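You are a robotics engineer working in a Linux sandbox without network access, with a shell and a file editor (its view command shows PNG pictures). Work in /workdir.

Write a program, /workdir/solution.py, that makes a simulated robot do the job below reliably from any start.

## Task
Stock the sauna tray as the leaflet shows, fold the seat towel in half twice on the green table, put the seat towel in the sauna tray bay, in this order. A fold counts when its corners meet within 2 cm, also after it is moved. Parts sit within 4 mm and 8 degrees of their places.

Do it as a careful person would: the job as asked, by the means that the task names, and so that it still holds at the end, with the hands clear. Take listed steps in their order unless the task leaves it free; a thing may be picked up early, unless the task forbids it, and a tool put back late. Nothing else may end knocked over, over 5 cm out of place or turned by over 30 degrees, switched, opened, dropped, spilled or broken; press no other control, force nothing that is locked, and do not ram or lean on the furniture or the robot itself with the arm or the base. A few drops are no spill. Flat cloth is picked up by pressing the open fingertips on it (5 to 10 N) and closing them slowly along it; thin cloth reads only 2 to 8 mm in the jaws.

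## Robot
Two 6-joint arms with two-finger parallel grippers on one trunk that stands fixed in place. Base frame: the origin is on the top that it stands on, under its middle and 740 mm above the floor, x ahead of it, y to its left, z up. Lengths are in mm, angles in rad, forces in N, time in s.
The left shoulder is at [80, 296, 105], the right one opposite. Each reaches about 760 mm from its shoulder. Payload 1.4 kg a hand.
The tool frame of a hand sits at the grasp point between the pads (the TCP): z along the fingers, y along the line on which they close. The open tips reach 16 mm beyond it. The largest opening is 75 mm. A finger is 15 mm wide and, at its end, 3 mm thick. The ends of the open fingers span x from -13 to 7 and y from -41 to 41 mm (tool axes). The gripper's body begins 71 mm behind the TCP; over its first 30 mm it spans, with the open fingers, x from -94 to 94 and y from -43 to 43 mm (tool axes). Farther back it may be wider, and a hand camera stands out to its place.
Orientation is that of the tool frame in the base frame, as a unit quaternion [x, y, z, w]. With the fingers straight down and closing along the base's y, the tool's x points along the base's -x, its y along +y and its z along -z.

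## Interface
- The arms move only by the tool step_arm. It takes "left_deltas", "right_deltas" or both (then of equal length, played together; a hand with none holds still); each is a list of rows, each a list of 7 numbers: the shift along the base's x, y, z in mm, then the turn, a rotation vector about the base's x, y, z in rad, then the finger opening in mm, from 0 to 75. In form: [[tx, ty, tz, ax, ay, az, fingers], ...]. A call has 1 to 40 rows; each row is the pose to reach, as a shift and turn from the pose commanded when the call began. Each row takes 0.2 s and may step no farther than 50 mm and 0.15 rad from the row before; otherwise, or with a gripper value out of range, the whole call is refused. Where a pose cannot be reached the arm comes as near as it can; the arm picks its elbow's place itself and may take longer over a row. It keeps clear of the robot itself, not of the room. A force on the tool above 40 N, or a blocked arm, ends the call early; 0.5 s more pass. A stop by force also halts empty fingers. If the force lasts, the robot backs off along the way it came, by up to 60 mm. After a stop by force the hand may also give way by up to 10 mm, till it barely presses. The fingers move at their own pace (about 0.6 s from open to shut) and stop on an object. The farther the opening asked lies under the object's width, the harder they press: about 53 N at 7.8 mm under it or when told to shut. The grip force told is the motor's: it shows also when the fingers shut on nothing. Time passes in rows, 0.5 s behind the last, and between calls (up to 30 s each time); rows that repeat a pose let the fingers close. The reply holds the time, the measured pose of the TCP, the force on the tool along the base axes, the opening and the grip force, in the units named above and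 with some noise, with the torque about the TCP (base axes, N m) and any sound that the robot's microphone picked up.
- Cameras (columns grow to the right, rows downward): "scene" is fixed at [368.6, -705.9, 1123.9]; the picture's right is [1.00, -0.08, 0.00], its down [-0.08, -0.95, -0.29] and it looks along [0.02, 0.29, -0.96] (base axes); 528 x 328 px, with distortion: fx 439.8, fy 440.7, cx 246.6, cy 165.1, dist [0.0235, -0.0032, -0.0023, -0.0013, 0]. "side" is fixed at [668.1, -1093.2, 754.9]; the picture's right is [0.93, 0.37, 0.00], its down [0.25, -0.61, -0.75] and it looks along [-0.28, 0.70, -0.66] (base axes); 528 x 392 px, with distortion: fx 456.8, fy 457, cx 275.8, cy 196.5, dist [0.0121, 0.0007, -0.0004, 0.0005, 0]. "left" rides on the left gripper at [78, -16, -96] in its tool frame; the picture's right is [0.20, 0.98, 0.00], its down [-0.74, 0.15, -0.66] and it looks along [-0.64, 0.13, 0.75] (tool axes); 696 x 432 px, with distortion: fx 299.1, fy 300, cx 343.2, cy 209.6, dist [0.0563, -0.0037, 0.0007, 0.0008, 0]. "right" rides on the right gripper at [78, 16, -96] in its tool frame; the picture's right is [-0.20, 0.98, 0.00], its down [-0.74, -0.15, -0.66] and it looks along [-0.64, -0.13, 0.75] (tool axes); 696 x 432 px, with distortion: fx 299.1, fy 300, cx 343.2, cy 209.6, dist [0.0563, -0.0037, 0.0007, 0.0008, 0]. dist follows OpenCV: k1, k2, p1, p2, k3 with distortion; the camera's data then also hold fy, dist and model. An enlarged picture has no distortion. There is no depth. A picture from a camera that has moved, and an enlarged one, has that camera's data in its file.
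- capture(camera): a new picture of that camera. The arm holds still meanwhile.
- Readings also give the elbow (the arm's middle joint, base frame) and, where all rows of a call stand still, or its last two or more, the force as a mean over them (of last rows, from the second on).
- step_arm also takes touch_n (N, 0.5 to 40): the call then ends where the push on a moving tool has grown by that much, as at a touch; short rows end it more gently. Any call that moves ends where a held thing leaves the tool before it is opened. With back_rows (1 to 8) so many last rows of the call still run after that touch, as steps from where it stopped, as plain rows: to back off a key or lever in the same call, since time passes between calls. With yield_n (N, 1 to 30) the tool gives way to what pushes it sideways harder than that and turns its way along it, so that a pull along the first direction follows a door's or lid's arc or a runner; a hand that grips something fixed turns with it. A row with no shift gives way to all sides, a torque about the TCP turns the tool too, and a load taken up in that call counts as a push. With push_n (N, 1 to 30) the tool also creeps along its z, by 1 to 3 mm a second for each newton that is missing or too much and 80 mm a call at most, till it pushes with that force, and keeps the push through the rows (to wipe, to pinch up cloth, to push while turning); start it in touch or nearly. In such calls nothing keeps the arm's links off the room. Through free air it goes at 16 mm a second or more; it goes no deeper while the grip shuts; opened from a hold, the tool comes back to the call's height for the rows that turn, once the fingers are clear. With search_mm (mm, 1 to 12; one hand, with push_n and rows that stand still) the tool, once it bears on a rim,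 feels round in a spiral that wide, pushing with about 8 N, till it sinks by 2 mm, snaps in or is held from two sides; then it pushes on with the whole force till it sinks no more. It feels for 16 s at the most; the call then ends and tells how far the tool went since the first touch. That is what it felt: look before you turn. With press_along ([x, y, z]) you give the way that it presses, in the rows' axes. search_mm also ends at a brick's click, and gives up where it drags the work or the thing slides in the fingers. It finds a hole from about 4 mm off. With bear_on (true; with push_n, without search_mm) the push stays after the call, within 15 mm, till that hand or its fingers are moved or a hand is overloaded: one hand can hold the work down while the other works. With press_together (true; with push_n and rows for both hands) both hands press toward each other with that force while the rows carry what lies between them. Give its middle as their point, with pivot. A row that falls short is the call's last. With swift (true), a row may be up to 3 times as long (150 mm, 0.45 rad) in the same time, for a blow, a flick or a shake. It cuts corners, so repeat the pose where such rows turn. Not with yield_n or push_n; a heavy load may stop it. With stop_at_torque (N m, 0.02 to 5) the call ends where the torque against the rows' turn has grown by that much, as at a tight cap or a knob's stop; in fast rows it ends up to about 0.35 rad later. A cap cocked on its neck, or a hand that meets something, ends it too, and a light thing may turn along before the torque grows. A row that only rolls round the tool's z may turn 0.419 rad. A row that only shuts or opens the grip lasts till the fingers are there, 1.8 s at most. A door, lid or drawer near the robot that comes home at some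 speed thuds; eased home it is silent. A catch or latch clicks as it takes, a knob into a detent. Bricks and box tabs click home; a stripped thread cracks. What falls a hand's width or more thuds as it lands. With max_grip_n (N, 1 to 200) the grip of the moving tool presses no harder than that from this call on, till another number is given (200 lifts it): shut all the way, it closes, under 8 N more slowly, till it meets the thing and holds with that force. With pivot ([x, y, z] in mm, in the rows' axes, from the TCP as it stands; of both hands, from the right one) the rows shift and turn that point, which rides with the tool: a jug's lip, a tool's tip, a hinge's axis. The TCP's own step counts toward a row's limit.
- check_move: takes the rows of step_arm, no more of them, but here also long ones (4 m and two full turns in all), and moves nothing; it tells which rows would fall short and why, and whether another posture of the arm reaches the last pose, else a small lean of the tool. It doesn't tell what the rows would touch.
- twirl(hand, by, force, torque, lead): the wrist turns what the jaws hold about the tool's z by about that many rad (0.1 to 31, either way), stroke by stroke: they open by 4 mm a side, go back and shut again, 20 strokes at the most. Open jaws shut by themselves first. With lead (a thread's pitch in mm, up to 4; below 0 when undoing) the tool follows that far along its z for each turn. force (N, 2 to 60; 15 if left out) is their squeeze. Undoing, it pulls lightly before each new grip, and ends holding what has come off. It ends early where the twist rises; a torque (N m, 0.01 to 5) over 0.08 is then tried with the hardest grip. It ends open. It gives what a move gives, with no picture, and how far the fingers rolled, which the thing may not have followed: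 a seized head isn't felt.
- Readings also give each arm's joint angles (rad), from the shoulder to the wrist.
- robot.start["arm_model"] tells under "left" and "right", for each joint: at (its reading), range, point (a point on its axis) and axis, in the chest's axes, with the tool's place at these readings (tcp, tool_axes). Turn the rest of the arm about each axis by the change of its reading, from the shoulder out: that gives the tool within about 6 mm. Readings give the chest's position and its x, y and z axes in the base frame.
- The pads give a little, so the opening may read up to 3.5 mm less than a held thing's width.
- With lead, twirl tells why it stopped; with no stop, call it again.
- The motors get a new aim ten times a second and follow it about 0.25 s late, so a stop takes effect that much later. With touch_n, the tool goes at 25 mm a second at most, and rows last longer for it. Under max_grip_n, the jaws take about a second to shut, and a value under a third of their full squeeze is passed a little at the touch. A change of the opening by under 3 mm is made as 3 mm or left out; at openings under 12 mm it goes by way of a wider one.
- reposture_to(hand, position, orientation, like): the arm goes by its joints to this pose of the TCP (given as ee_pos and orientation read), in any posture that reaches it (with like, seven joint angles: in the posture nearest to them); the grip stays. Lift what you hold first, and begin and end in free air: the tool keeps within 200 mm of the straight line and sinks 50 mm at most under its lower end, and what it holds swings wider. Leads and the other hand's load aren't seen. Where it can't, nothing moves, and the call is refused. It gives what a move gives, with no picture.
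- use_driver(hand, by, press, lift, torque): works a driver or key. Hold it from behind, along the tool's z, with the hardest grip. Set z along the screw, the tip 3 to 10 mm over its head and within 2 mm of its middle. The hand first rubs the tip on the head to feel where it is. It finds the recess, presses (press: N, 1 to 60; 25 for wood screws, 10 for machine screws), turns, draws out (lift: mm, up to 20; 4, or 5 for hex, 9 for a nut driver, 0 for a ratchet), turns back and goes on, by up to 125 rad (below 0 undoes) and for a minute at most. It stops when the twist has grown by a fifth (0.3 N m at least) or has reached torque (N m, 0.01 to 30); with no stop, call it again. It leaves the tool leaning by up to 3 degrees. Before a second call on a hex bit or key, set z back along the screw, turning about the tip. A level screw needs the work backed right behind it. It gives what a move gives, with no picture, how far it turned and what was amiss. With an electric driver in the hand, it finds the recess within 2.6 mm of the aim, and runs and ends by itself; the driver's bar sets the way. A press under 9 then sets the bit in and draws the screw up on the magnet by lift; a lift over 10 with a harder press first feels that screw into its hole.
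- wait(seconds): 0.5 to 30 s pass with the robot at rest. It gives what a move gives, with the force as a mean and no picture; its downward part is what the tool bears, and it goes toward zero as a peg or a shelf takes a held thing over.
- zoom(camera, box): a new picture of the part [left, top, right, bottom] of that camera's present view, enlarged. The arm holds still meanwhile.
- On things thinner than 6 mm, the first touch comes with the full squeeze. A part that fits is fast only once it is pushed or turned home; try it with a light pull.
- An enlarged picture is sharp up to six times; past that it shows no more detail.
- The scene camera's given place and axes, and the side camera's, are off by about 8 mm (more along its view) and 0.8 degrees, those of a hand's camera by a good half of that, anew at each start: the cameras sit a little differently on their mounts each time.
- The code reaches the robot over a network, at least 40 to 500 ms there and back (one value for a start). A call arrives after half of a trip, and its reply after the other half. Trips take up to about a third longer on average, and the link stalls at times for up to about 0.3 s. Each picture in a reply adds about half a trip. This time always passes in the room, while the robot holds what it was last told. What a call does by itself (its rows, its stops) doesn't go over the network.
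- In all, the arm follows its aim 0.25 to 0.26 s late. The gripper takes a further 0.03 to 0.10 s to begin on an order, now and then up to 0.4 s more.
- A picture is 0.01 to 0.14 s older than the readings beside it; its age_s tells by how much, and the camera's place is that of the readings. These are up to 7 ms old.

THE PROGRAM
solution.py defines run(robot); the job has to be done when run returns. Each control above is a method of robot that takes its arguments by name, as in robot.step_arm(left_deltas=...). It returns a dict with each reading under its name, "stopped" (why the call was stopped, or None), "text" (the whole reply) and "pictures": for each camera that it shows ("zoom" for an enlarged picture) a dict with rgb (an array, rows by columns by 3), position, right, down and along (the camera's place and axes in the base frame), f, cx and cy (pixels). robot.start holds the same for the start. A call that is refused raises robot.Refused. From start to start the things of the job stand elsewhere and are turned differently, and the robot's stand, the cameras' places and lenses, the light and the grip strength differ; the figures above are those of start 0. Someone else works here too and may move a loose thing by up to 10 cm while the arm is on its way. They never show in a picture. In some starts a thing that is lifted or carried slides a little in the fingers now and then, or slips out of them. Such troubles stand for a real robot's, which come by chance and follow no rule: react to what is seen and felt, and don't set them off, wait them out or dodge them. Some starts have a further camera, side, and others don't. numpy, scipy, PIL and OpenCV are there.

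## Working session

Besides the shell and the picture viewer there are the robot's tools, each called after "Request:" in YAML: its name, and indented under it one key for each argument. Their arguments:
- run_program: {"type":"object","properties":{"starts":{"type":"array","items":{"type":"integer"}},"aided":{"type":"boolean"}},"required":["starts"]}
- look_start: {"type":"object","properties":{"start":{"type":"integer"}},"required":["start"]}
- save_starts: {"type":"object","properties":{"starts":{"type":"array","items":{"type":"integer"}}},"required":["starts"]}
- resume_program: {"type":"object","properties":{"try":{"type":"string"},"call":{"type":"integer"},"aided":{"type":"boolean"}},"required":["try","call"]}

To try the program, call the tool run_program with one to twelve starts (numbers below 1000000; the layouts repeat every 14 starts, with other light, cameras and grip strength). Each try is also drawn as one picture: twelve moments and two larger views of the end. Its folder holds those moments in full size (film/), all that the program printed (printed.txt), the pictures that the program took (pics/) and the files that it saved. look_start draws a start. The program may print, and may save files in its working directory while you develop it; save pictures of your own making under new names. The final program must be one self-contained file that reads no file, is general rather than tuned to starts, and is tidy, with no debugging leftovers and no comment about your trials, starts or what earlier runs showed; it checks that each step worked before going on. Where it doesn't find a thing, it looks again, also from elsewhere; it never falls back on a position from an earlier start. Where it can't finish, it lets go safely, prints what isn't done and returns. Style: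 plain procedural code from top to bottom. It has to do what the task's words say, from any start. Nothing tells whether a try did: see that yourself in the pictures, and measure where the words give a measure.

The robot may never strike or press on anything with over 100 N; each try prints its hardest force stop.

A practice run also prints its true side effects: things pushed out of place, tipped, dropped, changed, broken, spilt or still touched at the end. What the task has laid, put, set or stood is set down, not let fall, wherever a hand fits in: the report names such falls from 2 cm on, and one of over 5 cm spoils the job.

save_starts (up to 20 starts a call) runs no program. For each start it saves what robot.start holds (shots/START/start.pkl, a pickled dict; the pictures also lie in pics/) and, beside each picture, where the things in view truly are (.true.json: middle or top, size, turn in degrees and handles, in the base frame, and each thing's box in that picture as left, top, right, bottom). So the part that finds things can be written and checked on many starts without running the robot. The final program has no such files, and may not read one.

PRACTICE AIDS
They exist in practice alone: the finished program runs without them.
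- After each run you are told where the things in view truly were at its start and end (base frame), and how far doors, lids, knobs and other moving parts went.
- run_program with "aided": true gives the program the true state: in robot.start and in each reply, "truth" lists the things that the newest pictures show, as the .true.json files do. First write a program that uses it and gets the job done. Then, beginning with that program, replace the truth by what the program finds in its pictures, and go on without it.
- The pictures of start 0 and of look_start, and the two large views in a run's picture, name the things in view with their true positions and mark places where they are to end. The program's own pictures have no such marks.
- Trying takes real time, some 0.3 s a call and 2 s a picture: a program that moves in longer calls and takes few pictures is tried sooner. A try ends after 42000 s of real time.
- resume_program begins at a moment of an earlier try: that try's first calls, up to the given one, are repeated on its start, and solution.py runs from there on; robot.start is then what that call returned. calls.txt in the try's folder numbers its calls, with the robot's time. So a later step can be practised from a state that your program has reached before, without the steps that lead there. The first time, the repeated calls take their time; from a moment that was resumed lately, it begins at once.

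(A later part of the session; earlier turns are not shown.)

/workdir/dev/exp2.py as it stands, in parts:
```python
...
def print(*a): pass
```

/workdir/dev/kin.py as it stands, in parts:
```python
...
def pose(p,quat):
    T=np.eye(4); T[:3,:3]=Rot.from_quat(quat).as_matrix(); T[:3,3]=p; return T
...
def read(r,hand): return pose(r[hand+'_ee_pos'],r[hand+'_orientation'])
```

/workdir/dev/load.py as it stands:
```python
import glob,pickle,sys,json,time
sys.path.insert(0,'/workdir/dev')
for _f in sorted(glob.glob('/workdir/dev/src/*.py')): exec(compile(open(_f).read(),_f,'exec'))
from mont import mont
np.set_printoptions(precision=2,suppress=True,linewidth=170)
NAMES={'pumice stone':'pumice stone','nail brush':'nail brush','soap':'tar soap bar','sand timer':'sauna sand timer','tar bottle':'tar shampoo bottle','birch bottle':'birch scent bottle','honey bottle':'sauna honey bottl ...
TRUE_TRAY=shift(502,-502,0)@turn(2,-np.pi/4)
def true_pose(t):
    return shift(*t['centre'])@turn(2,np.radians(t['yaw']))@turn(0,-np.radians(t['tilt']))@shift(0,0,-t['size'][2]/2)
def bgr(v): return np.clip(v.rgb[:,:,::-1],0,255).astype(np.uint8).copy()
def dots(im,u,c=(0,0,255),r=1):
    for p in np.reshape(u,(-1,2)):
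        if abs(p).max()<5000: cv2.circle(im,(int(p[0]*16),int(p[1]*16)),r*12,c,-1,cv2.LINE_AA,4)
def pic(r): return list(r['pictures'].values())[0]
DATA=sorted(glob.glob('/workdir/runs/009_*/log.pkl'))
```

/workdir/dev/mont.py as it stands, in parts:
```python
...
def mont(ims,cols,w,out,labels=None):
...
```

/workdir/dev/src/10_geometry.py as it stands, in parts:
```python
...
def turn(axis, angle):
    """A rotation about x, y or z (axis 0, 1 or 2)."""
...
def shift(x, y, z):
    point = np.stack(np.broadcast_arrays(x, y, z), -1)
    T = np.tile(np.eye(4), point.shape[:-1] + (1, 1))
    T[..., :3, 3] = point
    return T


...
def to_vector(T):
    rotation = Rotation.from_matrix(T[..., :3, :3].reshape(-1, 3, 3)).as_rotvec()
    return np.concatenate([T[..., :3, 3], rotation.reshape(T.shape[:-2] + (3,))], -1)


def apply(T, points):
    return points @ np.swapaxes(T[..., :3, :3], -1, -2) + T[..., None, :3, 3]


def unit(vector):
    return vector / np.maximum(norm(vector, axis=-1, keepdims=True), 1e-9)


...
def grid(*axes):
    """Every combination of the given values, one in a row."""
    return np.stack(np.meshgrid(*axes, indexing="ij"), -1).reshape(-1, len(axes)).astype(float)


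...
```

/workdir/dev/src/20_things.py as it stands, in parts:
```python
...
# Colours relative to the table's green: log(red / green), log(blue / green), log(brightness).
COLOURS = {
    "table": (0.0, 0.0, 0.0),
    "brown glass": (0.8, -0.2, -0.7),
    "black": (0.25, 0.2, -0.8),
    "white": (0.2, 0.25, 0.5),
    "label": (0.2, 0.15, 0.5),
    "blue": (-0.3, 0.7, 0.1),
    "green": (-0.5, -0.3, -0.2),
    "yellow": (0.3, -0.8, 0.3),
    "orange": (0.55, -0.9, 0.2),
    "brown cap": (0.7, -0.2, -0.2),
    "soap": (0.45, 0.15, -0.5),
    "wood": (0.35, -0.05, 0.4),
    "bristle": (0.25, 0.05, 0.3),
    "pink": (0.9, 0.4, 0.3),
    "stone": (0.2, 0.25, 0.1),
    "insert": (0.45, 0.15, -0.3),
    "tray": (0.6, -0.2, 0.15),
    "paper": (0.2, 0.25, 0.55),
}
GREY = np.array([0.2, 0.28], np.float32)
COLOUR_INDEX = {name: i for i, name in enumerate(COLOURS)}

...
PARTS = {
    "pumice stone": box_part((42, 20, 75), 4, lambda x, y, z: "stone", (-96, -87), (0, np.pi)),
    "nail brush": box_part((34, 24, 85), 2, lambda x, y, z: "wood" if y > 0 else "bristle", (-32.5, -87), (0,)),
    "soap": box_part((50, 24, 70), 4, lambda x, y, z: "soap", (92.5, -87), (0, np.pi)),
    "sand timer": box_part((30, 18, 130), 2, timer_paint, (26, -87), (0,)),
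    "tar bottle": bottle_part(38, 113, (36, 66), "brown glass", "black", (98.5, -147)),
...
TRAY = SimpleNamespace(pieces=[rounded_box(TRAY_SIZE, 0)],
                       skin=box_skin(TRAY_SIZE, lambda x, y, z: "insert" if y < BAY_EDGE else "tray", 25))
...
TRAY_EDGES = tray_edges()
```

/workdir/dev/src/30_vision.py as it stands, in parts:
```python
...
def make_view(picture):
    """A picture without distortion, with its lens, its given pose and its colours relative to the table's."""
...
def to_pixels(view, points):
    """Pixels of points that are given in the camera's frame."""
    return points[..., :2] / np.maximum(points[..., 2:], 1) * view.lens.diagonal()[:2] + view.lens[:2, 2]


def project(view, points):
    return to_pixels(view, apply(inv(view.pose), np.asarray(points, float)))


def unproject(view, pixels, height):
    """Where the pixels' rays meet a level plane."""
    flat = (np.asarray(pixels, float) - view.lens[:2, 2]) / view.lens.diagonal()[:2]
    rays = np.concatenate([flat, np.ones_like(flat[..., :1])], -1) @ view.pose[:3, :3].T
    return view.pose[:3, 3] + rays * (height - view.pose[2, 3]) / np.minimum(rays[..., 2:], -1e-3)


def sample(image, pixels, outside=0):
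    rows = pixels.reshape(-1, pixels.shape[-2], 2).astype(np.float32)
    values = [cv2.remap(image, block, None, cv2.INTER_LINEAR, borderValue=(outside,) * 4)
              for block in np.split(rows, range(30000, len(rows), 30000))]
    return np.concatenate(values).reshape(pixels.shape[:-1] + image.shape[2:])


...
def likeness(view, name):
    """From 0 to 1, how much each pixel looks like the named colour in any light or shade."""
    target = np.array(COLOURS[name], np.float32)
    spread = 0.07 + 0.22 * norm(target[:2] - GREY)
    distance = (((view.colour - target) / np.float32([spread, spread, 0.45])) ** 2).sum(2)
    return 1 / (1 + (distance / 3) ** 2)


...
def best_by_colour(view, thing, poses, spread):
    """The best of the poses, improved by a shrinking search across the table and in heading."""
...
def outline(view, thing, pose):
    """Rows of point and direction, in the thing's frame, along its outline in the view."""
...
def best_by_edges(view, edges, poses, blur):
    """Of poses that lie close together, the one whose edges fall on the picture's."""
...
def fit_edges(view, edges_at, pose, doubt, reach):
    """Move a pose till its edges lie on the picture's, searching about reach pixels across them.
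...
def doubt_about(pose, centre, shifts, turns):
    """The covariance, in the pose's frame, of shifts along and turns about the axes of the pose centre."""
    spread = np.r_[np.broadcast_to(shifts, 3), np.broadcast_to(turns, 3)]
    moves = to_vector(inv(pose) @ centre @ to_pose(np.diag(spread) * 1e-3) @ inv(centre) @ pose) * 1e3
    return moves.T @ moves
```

View /workdir/start0/pics/000_scene.png

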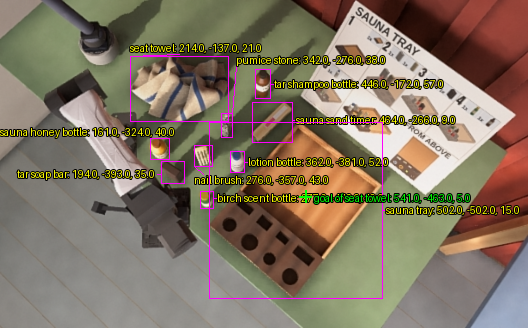

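```bash
cd /workdir && cat dev/explib.py dev/exp2.py dev/mont.py; python3 - <<'E'
exec(open('dev/load.py').read())
ims=[]
for s in range(14):
    S=pickle.load(open(f'shots/{s}/start.pkl','rb'))
    ims.append(S['pictures']['scene']['rgb'][:,:,::-1].copy())
    p=S['pictures']['scene'];print(s,np.round(p['position']),np.round(p['along'],2),round(p['f']),p['rgb'].shape)
mont(ims,4,480,'tmp/a.png')
E
```

```text
import pickle,time,cv2
CMD={};CAMS={}
def project(c,X):
    P=(np.asarray(X,float)-c['position'])@np.array([c['right'],c['down'],c['along']]).T
    return P[...,:2]/P[...,2:]*[c['f'],c.get('fy',c['f'])]+[c['cx'],c['cy']]
def path(hand,T,vp=35,line=False,n=2):
    q0,q1=ik(hand,CMD[hand]),ik(hand,T)
    assert margin(q1)>0,(hand,q1)
    C=CMD[hand]
    while True:
        s=np.linspace(0,1,n+1)[:,None]
        if line:
            P=np.tile(np.eye(4),(n+1,1,1)); P[:,:3,3]=C[:3,3]+s*(T-C)[:3,3]
            P[:,:3,:3]=Rot.from_rotvec(s*Rot.from_matrix(T[:3,:3]@C[:3,:3].T).as_rotvec()).as_matrix()@C[:3,:3]
        else: P=fk(hand,q0+s*(q1-q0))
        dp=np.linalg.norm(np.diff(P[:,:3,3],axis=0),axis=1).max()
        da=Rot.from_matrix(P[1:,:3,:3]@P[:-1,:3,:3].transpose(0,2,1)).magnitude().max()
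        if dp<vp and da<.12: return P[1:]
        n+=1
GRIP={'left':75,'right':75}
def go(robot,goals,grip=None,vp=35,line=False,n=2,**kw):
    n=max(len(path(h,T,vp,line,n)) for h,T in goals.items())
    Ps={h:path(h,T,vp*1.2,line,n) for h,T in goals.items()}
    g0=dict(GRIP)
    for k in range(0,n,40):
        a={}
        for h in goals:
            C=CMD[h]; g1=g0[h] if grip is None else grip
            a[h+'_deltas']=[list(p[:3,3]-C[:3,3])+list(Rot.from_matrix(p[:3,:3]@C[:3,:3].T).as_rotvec())+[g0[h]+(g1-g0[h])*(k+i+1)/n] for i,p in enumerate(Ps[h][k:k+40])]
        t=time.time()
        r=robot.step_arm(**a,**kw)
        for h in goals:
            CMD[h]=Ps[h][k:k+40][-1]; GRIP[h]=a[h+'_deltas'][-1][6]
            print(h,'rows',n,'wall %.1f'%(time.time()-t),r['t'],r['stopped'],r[h+'_ee_pos'],'err',(read(r,h)-CMD[h])[:3,3].round(1),r[h+'_force'],r[h+'_finger_gap'],r[h+'_grasp_force'])
            if r['stopped'] or 'push_n' in kw: CMD[h]=read(r,h)
        if r['stopped']: break
    return r
def zoom_at(robot,cam,X,times):
    if cam not in CAMS: CAMS[cam]=robot.capture(camera=cam)['pictures'][cam]
    c=CAMS[cam]; u=project(c,X); h,w=c['rgb'].shape[:2]
    a=np.array([w,h])/times/2; u=np.clip(u,a,[w,h]-a)
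    return robot.zoom(camera=cam,box=[float(v) for v in (*(u-a),*(u+a))])
def truth(r): return {t['name']:t for t in r['truth']}
def begin(robot):
    for h in SIDE: CMD[h]=read(robot.start,h); GRIP[h]=75 if robot.start[h+'_finger_gap']>70 else 0
def show(robot,cams=('scene',),at=(300,-40,0),times=1.5):
    for cam in cams: t=truth(zoom_at(robot,cam,at,times)).get('seat towel')
    if t: print('   TOWEL',np.array(t['own_corners']).astype(int).tolist(),t['lies_open'],t['top_z'])
    return t and np.array(t['own_corners'])
def aim(hand,p,roll=0,tilts=np.arange(0,1.6,.05),m=.1):
    yaw=np.arctan2(p[1]+300*SIDE[hand],p[0]-60)
    for t in tilts:
        T=tool(p,yaw,t,roll)
        if margin(ik(hand,T))>m: return T
    raise ValueError((hand,p))
def pinch(robot,h,T,gap=50,z=32):
    T=T.copy(); T[2,3]=90
    go(robot,{h:T},grip=gap)
    T[2,3]=z; go(robot,{h:T.copy()},line=True)
    go(robot,{h:CMD[h]},n=4,push_n=7)
    robot.capture(camera=h)
    go(robot,{h:CMD[h]},grip=0,n=8,push_n=7)
    robot.capture(camera=h)
def look_pose(h,rng,c,dist,yawc,zmin):
    while True:
        T=tool((0,0,0),yawc+rng.uniform(-.6,.6),rng.uniform(.3,1.1),rng.uniform(-1,1))
        cam=T@np.array([78,16*SIDE[h],-96,0]); d=T@np.array([-.33,-.1*SIDE[h],.94,0])
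        T[:3,3]=c-d[:3]*rng.uniform(*dist)-cam[:3]
        q=ik(h,T); C=T[:3,3]+cam[:3]
        if margin(q)>.1 and min(T[2,3],C[2])>zmin and T[0,3]+T[1,3]<330 and q[1]>-.3: return T
def run(robot):
    begin(robot); h='right'; tr=truth(robot.start); L={'start':robot.start}
    p=CMD[h][:3,3]; yaw=np.arctan2(p[1]+300,p[0]-60)
    go(robot,{h:tool(p+[0,0,150],yaw,.9)},line=True)
    go(robot,{h:fk(h,np.array([-2.3,-.2,1.4,1.0,1.57,0]))})
    L['scene']=robot.capture(camera='scene'); CAMS['scene']=L['scene']['pictures']['scene']
    L['tiles']=[robot.zoom(camera='scene',box=[x,y,x+264,y+164]) for x in (0,264) for y in (0,164)]
    L['tray']=zoom_at(robot,'scene',(502,-502,30),2.2)
    L['insert']=zoom_at(robot,'scene',(424,-580,30),3.2)
    L['towel']=zoom_at(robot,'scene',tr['seat towel']['centre'],3)
    for n,t in tr.items():
        if 'tilt' in t and 'tray' not in n and n!='leaflet': L[n]=zoom_at(robot,'scene',t['centre'],5)
    rng=np.random.default_rng(1); L['right']=[]; L['left']=[]
    go(robot,{h:tool((230,-540,300),-.95,1.0)})
    for i in range(12):
        T=look_pose(h,rng,np.array([450,-550,30]),(280,420),-.7,190)
        go(robot,{h:T}); r=go(robot,{h:T}); L[h].append((r,robot.capture(camera=h),T))
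    go(robot,{h:fk(h,np.array([-2.3,-.2,1.4,1.0,1.57,0]))})
    h='left'; go(robot,{h:tool((300,100,300),-.7,.9)})
    for i in range(8):
        T=look_pose(h,rng,np.array([480,-520,30]),(550,750),-1.1,200)
        go(robot,{h:T}); r=go(robot,{h:T}); L[h].append((r,robot.capture(camera=h),T,robot.zoom(camera=h,box=[232,20,464,164])))
    pickle.dump(L,open('log.pkl','wb'))
_print=print
def print(*a): pass
import sys,cv2,numpy as np
def mont(ims,cols,w,out,labels=None):
    r=[]
    h=int(w*ims[0].shape[0]/ims[0].shape[1])
    for i,im in enumerate(ims):
        s=min(w/im.shape[1],h/im.shape[0])
        x=cv2.resize(im,None,fx=s,fy=s,interpolation=cv2.INTER_CUBIC if s>1 else cv2.INTER_AREA)
        c=np.zeros((h,w,3),np.uint8); x=x[:h,:w]
        if x.ndim==2: x=cv2.cvtColor(x,cv2.COLOR_GRAY2BGR)
        c[:x.shape[0],:x.shape[1]]=x
        if labels: cv2.putText(c,str(labels[i]),(4,16),0,.5,(0,255,255),1)
        r.append(c)
    while len(r)%cols: r.append(r[0]*0)
    cv2.imwrite(out,np.vstack([np.hstack(r[i:i+cols]) for i in range(0,len(r),cols)]))
if __name__=='__main__':
    import os
    fs=sys.argv[4:]
    mont([cv2.imread(f) for f in fs],int(sys.argv[2]),int(sys.argv[3]),sys.argv[1],[os.path.basename(f)[:-4] for f in fs])
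0 [ 369. -706. 1124.] [ 0.02  0.29 -0.96] 440 (328, 528, 3)
1 [ 287. -378. 1170.] [ 0.16  0.01 -0.99] 325 (328, 528, 3)
2 [ 279. -610. 1118.] [ 0.14  0.16 -0.98] 446 (328, 528, 3)
3 [ 194. -593. 1094.] [ 0.23  0.24 -0.94] 350 (328, 528, 3)
4 [  426. -1442.   896.] [-0.    0.79 -0.61] 461 (328, 528, 3)
5 [ 199. -369. 1146.] [ 0.07  0.07 -0.99] 360 (328, 528, 3)
6 [ 153. -694. 1451.] [ 0.2   0.25 -0.95] 461 (328, 528, 3)
7 [ 166. -558. 1137.] [ 0.16  0.11 -0.98] 373 (328, 528, 3)
8 [  599. -1105.   777.] [-0.25  0.68 -0.69] 461 (328, 528, 3)
9 [ 351. -626. 1098.] [ 0.08  0.17 -0.98] 408 (328, 528, 3)
10 [ 284. -609. 1169.] [ 0.14  0.12 -0.98] 363 (328, 528, 3)
11 [ 196. -565. 1134.] [ 0.18  0.09 -0.98] 386 (328, 528, 3)
12 [ 383.   45. 1464.] [ 0.02 -0.29 -0.96] 461 (328, 528, 3)
13 [ 258. -552. 1178.] [ 0.18  0.08 -0.98] 340 (328, 528, 3)
```

View /workdir/tmp/a.png

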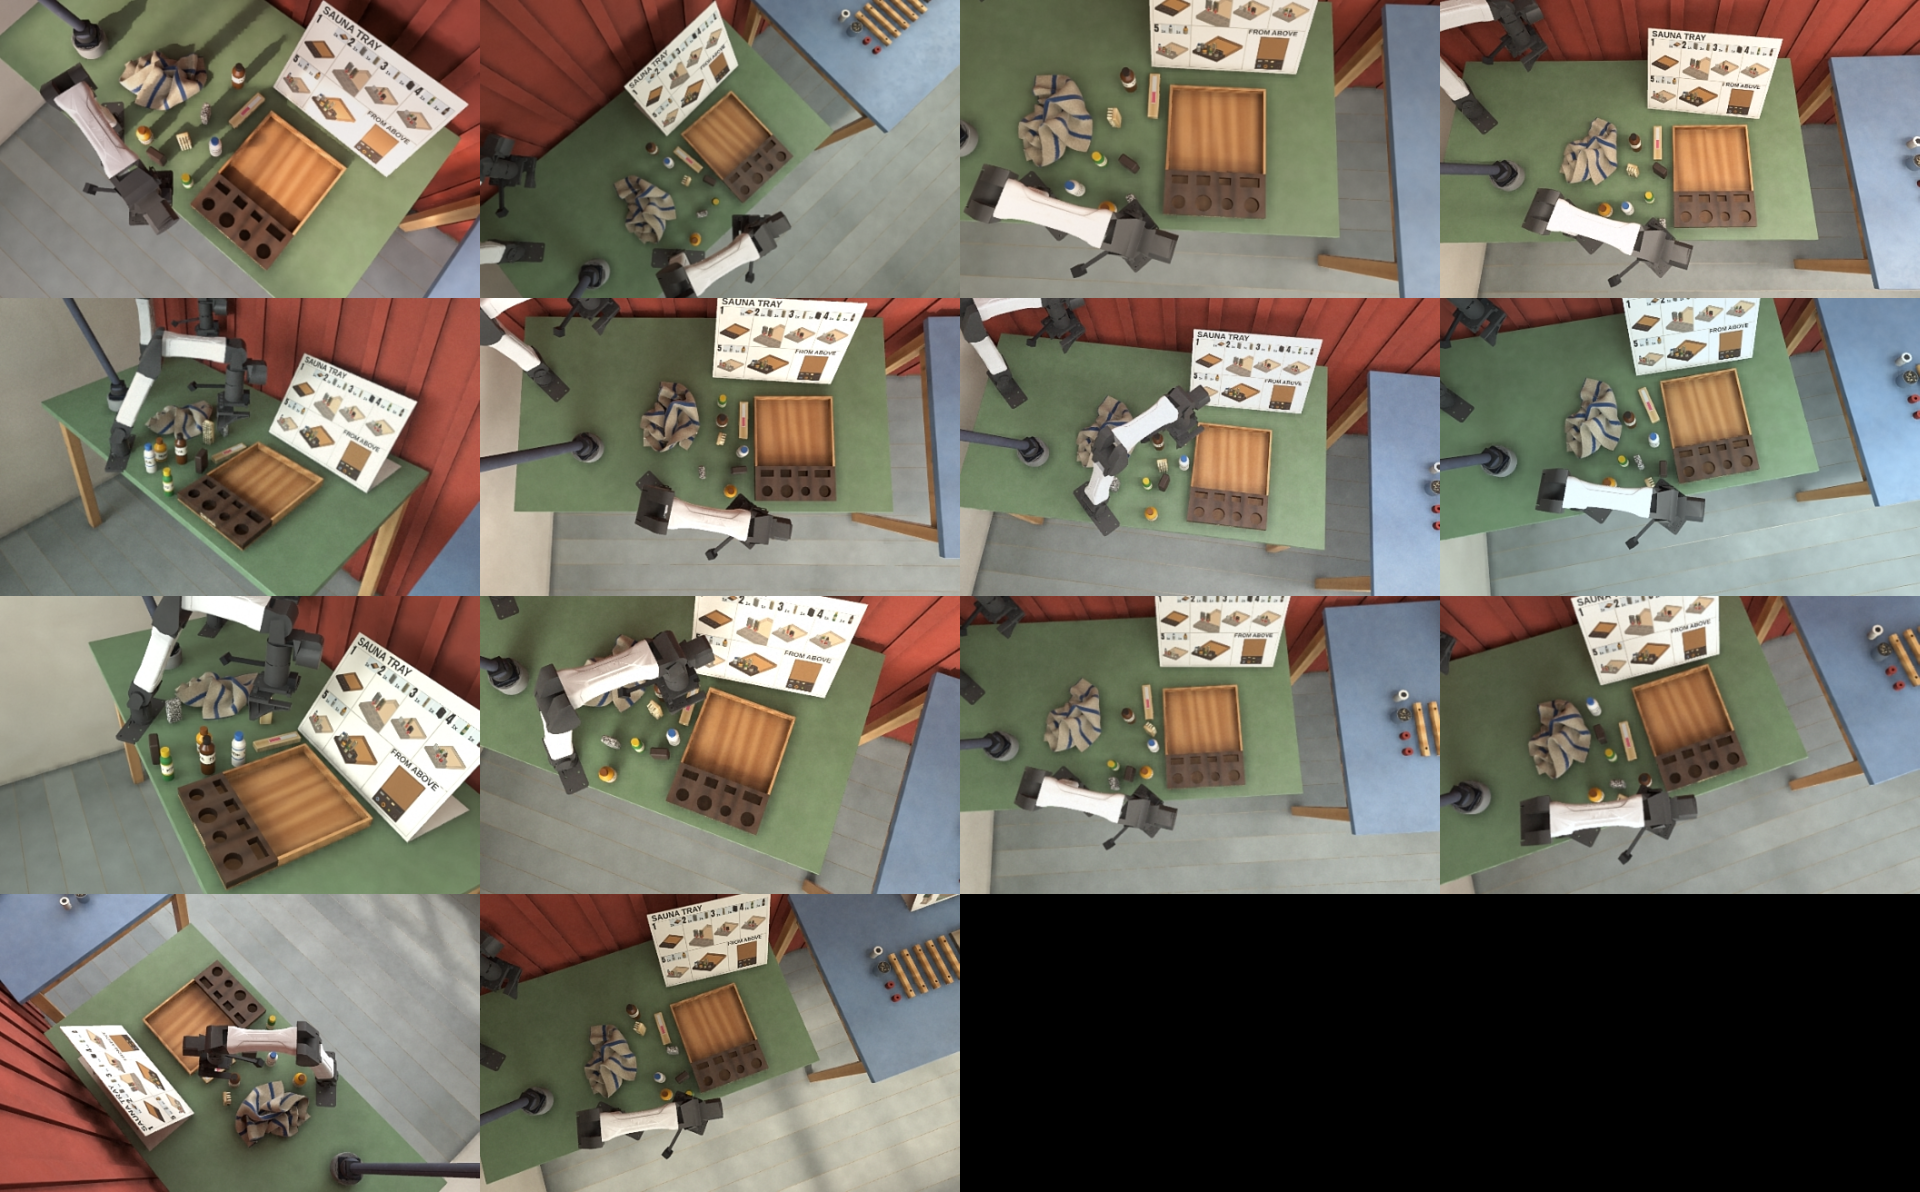

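```bash
cd /workdir && python3 - <<'E'
import re
s=open('dev/src/20_things.py').read()
a=s.index('COLOURS = {');b=s.index('COLOUR_INDEX')
s=s[:a]+'''COLOURS = {
    "table": (0.0, 0.0, 0.0),
    "brown glass": (0.45, -0.1, -0.5),
    "black": (0.24, 0.17, -0.55),
    "white": (0.14, 0.23, 0.6),
    "label": (0.17, 0.13, 0.45),
    "blue": (-0.29, 0.67, 0.1),
    "green": (-0.24, -0.33, -0.2),
    "yellow": (0.32, -0.84, 0.17),
    "orange": (0.48, -0.65, -0.16),
    "brown cap": (0.59, -0.23, -0.25),
    "soap": (0.31, 0.09, -0.62),
    "wood": (0.26, -0.04, 0.48),
    "bristle": (0.2, 0.03, 0.22),
    "pink": (0.82, 0.42, 0.33),
    "stone": (0.16, 0.19, 0.14),
    "insert": (0.35, 0.1, -0.38),
    "tray": (0.49, -0.16, 0.1),
    "paper": (0.15, 0.22, 0.6),
}
GREY = np.array([0.15, 0.22], np.float32)
'''+s[b:]
open('dev/src/20_things.py','w').write(s)
E
cat > dev/t1.py <<'E'
exec(open('dev/load.py').read())
ims=[];cols={}
def snap(view,edges,pose,spread,blur):
    x,y,yaw=grid(*[np.linspace(-1,1,11)]*3).T
    return best_by_edges(view,edges,pose@shift(x*spread[0],y*spread[0],0)@turn(2,yaw*spread[1]),blur)
for f in DATA:
    L=pickle.load(open(f,'rb'));tr={t['name']:t for t in L['start']['truth']}
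    t0=time.time()
    v=make_view(pic(L['scene']))
    m=cv2.GaussianBlur(likeness(v,'tray'),(0,0),20)
    c=unproject(v,cv2.minMaxLoc(m)[3],0)
    x,y,yaw=grid(np.arange(-60,61,20),np.arange(-60,61,20),np.arange(24)*np.pi/12).T
    P,s=best_by_colour(v,TRAY,shift(c[0]+x,c[1]+y,0)@turn(2,yaw),(20,.13))
    print(f[14:30],s.round(2),to_vector(inv(TRUE_TRAY)@P)*[1,1,1,57,57,57])
    v=make_view(pic(L['tray']))
    P=snap(v,TRAY_EDGES,P,(20,.08),3)
    P,H,sh=fit_edges(v,lambda p:TRAY_EDGES,P,doubt_about(P,v.pose,6,.012)+doubt_about(P,P,(30,30,.01),(1e-5,1e-5,.05)),4)
    print('    ',sh.round(2),to_vector(inv(TRUE_TRAY)@P)*[1,1,1,57,57,57],time.time()-t0)
    cam=TRUE_TRAY@inv(P)@v.pose
    def grab(v,part,P):
        loc=apply(inv(v.pose)@P,part.skin[:,:3]);fac=-((part.skin[:,3:6]@(inv(v.pose)@P)[:3,:3].T)*unit(loc)).sum(1)
        c=sample(v.colour,to_pixels(v,loc)[None])[0]
        for i in set(part.skin[:,7].astype(int)):
            m=(part.skin[:,7]==i)&(fac>.2)
            if m.any(): cols.setdefault(list(COLOURS)[i],[]).append(np.median(c[m],0))
    grab(v,TRAY,P);e=[]
    for n,part in PARTS.items():
        v=make_view(pic(L[NAMES[n]]));v.pose=cam;T=true_pose(tr[NAMES[n]])
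        P,H,sh=fit_edges(v,lambda p:outline(v,part,p),T,doubt_about(T,shift(*T[:3,3]),(3,3,1),(.005,.005,.05)),4)
        grab(v,part,P);e.append([*(P-T)[:3,3],sh])
        if f.endswith(('start4/log.pkl')):
            im=bgr(v);dots(im,project(v,apply(P,outline(v,part,P)[:,:3])));u=project(v,[tr[NAMES[n]]['centre']])[0].astype(int)
            ims.append(im[14:314,max(u[0]-150,0):u[0]+150])
    print('    ',np.mean(e,0),np.std(e,0))
for k,c in cols.items(): print(k,np.median(c,0),np.std(c,0))
mont(ims,4,400,'tmp/a.png')
E
python3 dev/t1.py
```

```text
009_start0/log.p 0.79 [-0.51 10.39  0.    0.    0.   -0.93]
     0.88 [-4.43 18.58  1.36  0.86 -0.    0.16] 0.37451863288879395
     [-0.03  0.31 -0.25  0.7 ] [0.37 0.42 0.46 0.12]
009_start12/log. 0.88 [ -6.35 -13.16   0.     0.     0.    -0.93]
     0.94 [-15.37  -8.91  13.84  -0.27   0.28  -0.5 ] 0.25357604026794434
     [-1.13  0.72 -0.2   0.72] [0.65 0.46 0.23 0.13]
009_start15/log. 0.92 [14.21 -3.66  0.    0.    0.   -0.93]
     0.87 [11.94 -0.42 -3.36 -0.22 -0.5  -0.66] 0.25401830673217773
     [ 0.05  0.04 -0.36  0.68] [0.51 0.42 0.37 0.13]
009_start22/log. 0.83 [-15.8   13.85   0.     0.     0.    -0.  ]
     0.9 [-13.74  19.27  -5.66   0.61   0.01  -0.7 ] 0.24799084663391113
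     [-0.68  0.76 -0.21  0.66] [0.74 0.46 0.26 0.12]
009_start37/log. 0.91 [-4.55 17.47  0.    0.    0.   -0.93]
     0.81 [ -4.78  22.91 -17.17   0.41   0.42  -0.33] 0.22734785079956055
     [-0.12 -0.01 -0.48  0.66] [0.3  0.46 0.36 0.16]
009_start4/log.p 0.81 [-0.37  3.66  0.    0.    0.   -0.93]
     0.89 [ 2.54  2.06  3.28  0.32  0.01 -0.43] 0.2673306465148926
     [-0.32  0.01 -0.51  0.62] [0.28 0.74 0.33 0.12]
tray [ 0.49 -0.16 -0.  ] [0.02 0.01 0.05]
insert [ 0.35  0.1  -0.38] [0.04 0.03 0.08]
stone [0.16 0.19 0.14] [0.06 0.06 0.22]
wood [ 0.27 -0.04  0.48] [0.02 0.04 0.17]
bristle [0.2  0.04 0.28] [0.04 0.04 0.13]
soap [ 0.32  0.09 -0.77] [0.02 0.05 0.26]
white [0.13 0.23 0.68] [0.04 0.05 0.19]
pink [0.82 0.42 0.33] [0.02 0.03 0.07]
brown glass [ 0.48 -0.14 -0.48] [0.07 0.05 0.06]
black [ 0.29  0.16 -0.63] [0.05 0.01 0.18]
label [0.17 0.15 0.48] [0.07 0.08 0.3 ]
green [-0.31 -0.33 -0.2 ] [0.08 0.02 0.27]
yellow [ 0.33 -0.87  0.17] [0.02 0.09 0.06]
orange [ 0.5  -0.74 -0.18] [0.03 0.16 0.07]
brown cap [ 0.6  -0.25 -0.27] [0.04 0.09 0.07]
blue [-0.31  0.68  0.11] [0.05 0.04 0.08]
```

View /workdir/tmp/a.png

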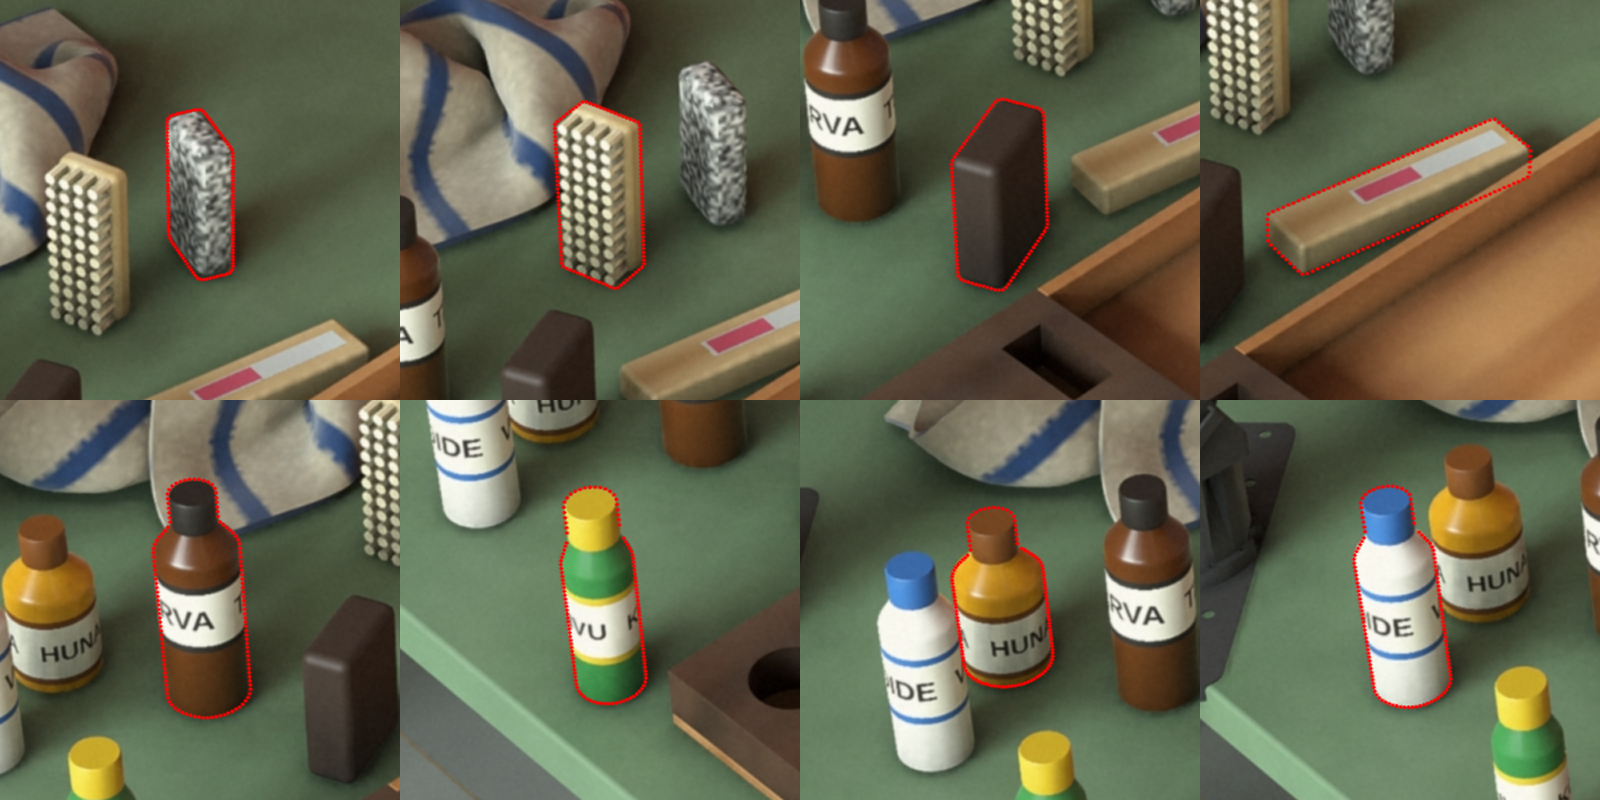

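```bash
cd /workdir && cat > dev/t2.py <<'E'
exec(open('dev/load.py').read())
L=pickle.load(open('runs/009_start4/log.pkl','rb'));tr={t['name']:t for t in L['start']['truth']}
v=make_view(pic(L['tray']))
P,H,sh=fit_edges(v,lambda p:TRAY_EDGES,TRUE_TRAY@shift(2.5,2,3),doubt_about(TRUE_TRAY,v.pose,6,.012)+doubt_about(TRUE_TRAY,TRUE_TRAY,(30,30,.01),(1e-5,1e-5,.05)),4)
cam=TRUE_TRAY@inv(P)@v.pose
ims=[]
for n,part in PARTS.items():
    if not part.round: continue
    v=make_view(pic(L[NAMES[n]]));v.pose=cam;T=true_pose(tr[NAMES[n]])
    P,H,sh=fit_edges(v,lambda p:outline(v,part,p),T,doubt_about(T,shift(*T[:3,3]),(3,3,.3),(.005,.005,.05)),4)
    d=cam[:3,3]-P[:3,3];d[2]=0;d=unit(d);s=np.cross([0,0,1],d)
    zz,xx=np.meshgrid(np.arange(120,-5,-.2),np.arange(-25,25,.2),indexing='ij')
    X=P[:3,3]+xx[...,None]*s+zz[...,None]*[0,0,1]
    im=sample(v.rgb,project(v,X))[:,:,::-1].astype(np.uint8).copy()
    X=P[:3,3]+d*part.size[0]/2+xx[...,None]*s*.2+zz[...,None]*[0,0,1]
    im2=sample(v.rgb,project(v,X))[:,100:150,::-1].astype(np.uint8).copy()
    im=np.hstack([im,im2])
    for z in range(0,121,10):
        cv2.line(im,(230,int((120-z)*5)),(262,int((120-z)*5)),(0,0,255),1);cv2.putText(im,str(z),(0,int((120-z)*5)),0,.4,(0,255,255))
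    for x in (-10,10): cv2.line(im,(125+5*x,0),(125+5*x,300),(0,0,255),1)
    ims.append(im)
cv2.imwrite('tmp/a.png',np.hstack(ims))
E
python3 dev/t2.py
```

```text
(no output)
```

View /workdir/tmp/a.png

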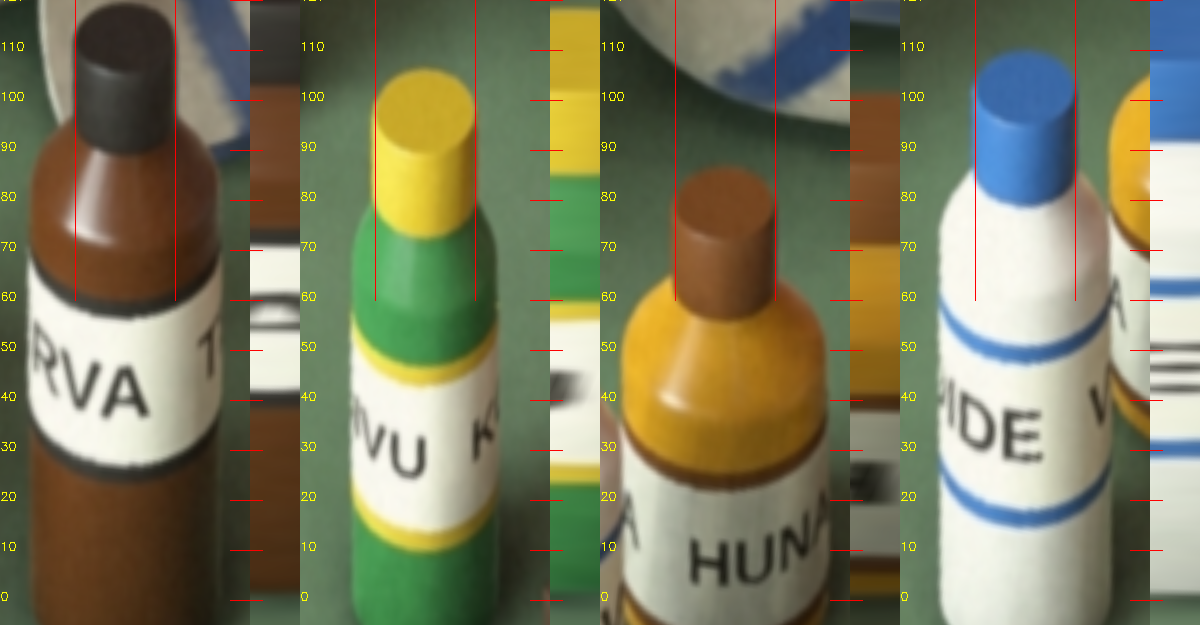

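```bash
cd /workdir && df -h . /tmp | head; du -sh runs; ls runs/009_start0/pics | head -20; cat runs/009_start0/calls.txt | head -12; python3 - <<'E'
import pickle
L=pickle.load(open('runs/009_start0/log.pkl','rb'))
for t in L['start']['truth']: print({k:v for k,v in t.items() if k not in('boxes',)})
print(L['right'][0][0]['text'])
E
```

```text
Filesystem      Size  Used Avail Use% Mounted on
/dev/vda        252G  1.9G   80G   3% /
/dev/vda        252G  1.9G   80G   3% /
451M	runs
000_left.json
000_left.png
000_right.json
000_right.png
000_scene.json
000_scene.png
000_side.json
000_side.png
004_scene.json
004_scene.png
005_zoom.json
005_zoom.png
006_zoom.json
006_zoom.png
007_zoom.json
007_zoom.png
008_zoom.json
008_zoom.png
009_zoom.json
009_zoom.png
1 3.2 s step_arm
2 6.3 s step_arm
3 6.5 s capture
4 6.7 s zoom
5 7.0 s zoom
6 7.2 s zoom
7 7.5 s zoom
8 7.7 s zoom
9 8.0 s zoom
10 8.3 s zoom
11 8.6 s zoom
12 8.8 s zoom
{'name': 'tar shampoo bottle', 'centre': [446.0, -172.0, 57.0], 'size': [38.0, 38.0, 113.0], 'yaw': 150.0, 'tilt': 0, 'foot_top_z': [0.0, 113.0]}
{'name': 'lotion bottle', 'centre': [362.0, -381.0, 52.0], 'size': [34.0, 34.0, 103.0], 'yaw': -80.0, 'tilt': 0, 'foot_top_z': [0.0, 103.0]}
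{'name': 'birch scent bottle', 'centre': [277.0, -473.0, 49.0], 'size': [29.0, 29.0, 98.0], 'yaw': 8.0, 'tilt': 0, 'foot_top_z': [0.0, 98.0]}
{'name': 'sauna honey bottle', 'centre': [161.0, -324.0, 40.0], 'size': [41.0, 41.0, 80.0], 'yaw': -136.0, 'tilt': 0, 'foot_top_z': [0.0, 80.0]}
{'name': 'tar soap bar', 'centre': [194.0, -393.0, 35.0], 'size': [50.0, 24.0, 70.0], 'yaw': -39.0, 'tilt': 0, 'foot_top_z': [0.0, 70.0]}
{'name': 'sauna sand timer', 'centre': [464.0, -266.0, 9.0], 'size': [30.0, 18.0, 130.0], 'yaw': -49.0, 'tilt': 90, 'foot_top_z': [0.0, 18.0]}
{'name': 'nail brush', 'centre': [276.0, -357.0, 43.0], 'size': [34.0, 24.0, 85.0], 'yaw': 11.0, 'tilt': 0, 'foot_top_z': [0.0, 85.0]}
{'name': 'pumice stone', 'centre': [342.0, -276.0, 38.0], 'size': [42.0, 20.0, 75.0], 'yaw': -110.0, 'tilt': 0, 'foot_top_z': [0.0, 75.0]}
{'name': 'seat towel', 'centre': [214.0, -137.0, 21.0], 'corners': [[329.0, -183.0, 3.0], [345.0, -72.0, 3.0], [102.0, -80.0, 6.0], [129.0, -212.0, 8.0]], 'top_z': 81.0, 'own_corners': [[191.0, -116.0, 3.0], [102.0, -80.0, 6.0], [129.0, -212.0, 8.0], [345.0, -72.0, 3.0]], 'lies_open': 0.27}
{'name': 'green table', 'top': [375.0, -191.0, 0.0], 'size': [1280.0, 680.0], 'yaw': -45.0}
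{'name': 'sauna tray bay', 'top': [541.0, -463.0, 5.0], 'size': [256.0, 235.0], 'yaw': -45.0}
{'name': 'sauna tray', 'centre': [502.0, -502.0, 15.0], 'size': [270.0, 360.0, 30.0], 'yaw': -45.0, 'tilt': 0, 'foot_top_z': [0.0, 30.0]}
t: 17.0
left_ee_pos: [300.1, 242.1, 131.8]
left_orientation: [0.002, 1.0, -0.003, 0.0]
left_force: [0.1, 0.6, 0.9]
left_mean force: [-0.15, 0.15, 0.05]
left_torque: [-0.01, -0.01, -0.02]
left_finger_gap: 75.0
left_grasp_force: 0.0
left_joint angles: [0.199, 0.066, 0.0, 1.731, 1.344, 1.566, 0.194]
left_elbow: [97.1, 293.0, 367.8]
right_ee_pos: [276.5, -445.6, 256.0]
right_orientation: [0.207, 0.943, -0.05, 0.256]
right_force: [-0.5, 0.5, -1.1]
right_mean force: [-0.02, 0.23, -0.5]
right_torque: [-0.01, 0.01, 0.02]
right_finger_gap: 75.0
right_grasp_force: 0.0
right_joint angles: [-0.635, -0.229, 0.0, 1.525, 1.328, 1.459, -0.173]
right_elbow: [28.0, -276.0, 362.2]
right joints allow a turn about the tool's z of: [2.443, -1.92]
chest position: [-0.1, 0.1, 105.0]
chest axes: [[1.0, 0.0, 0.0], [0.0, 1.0, 0.0], [0.0, 0.0, 1.0]]
```

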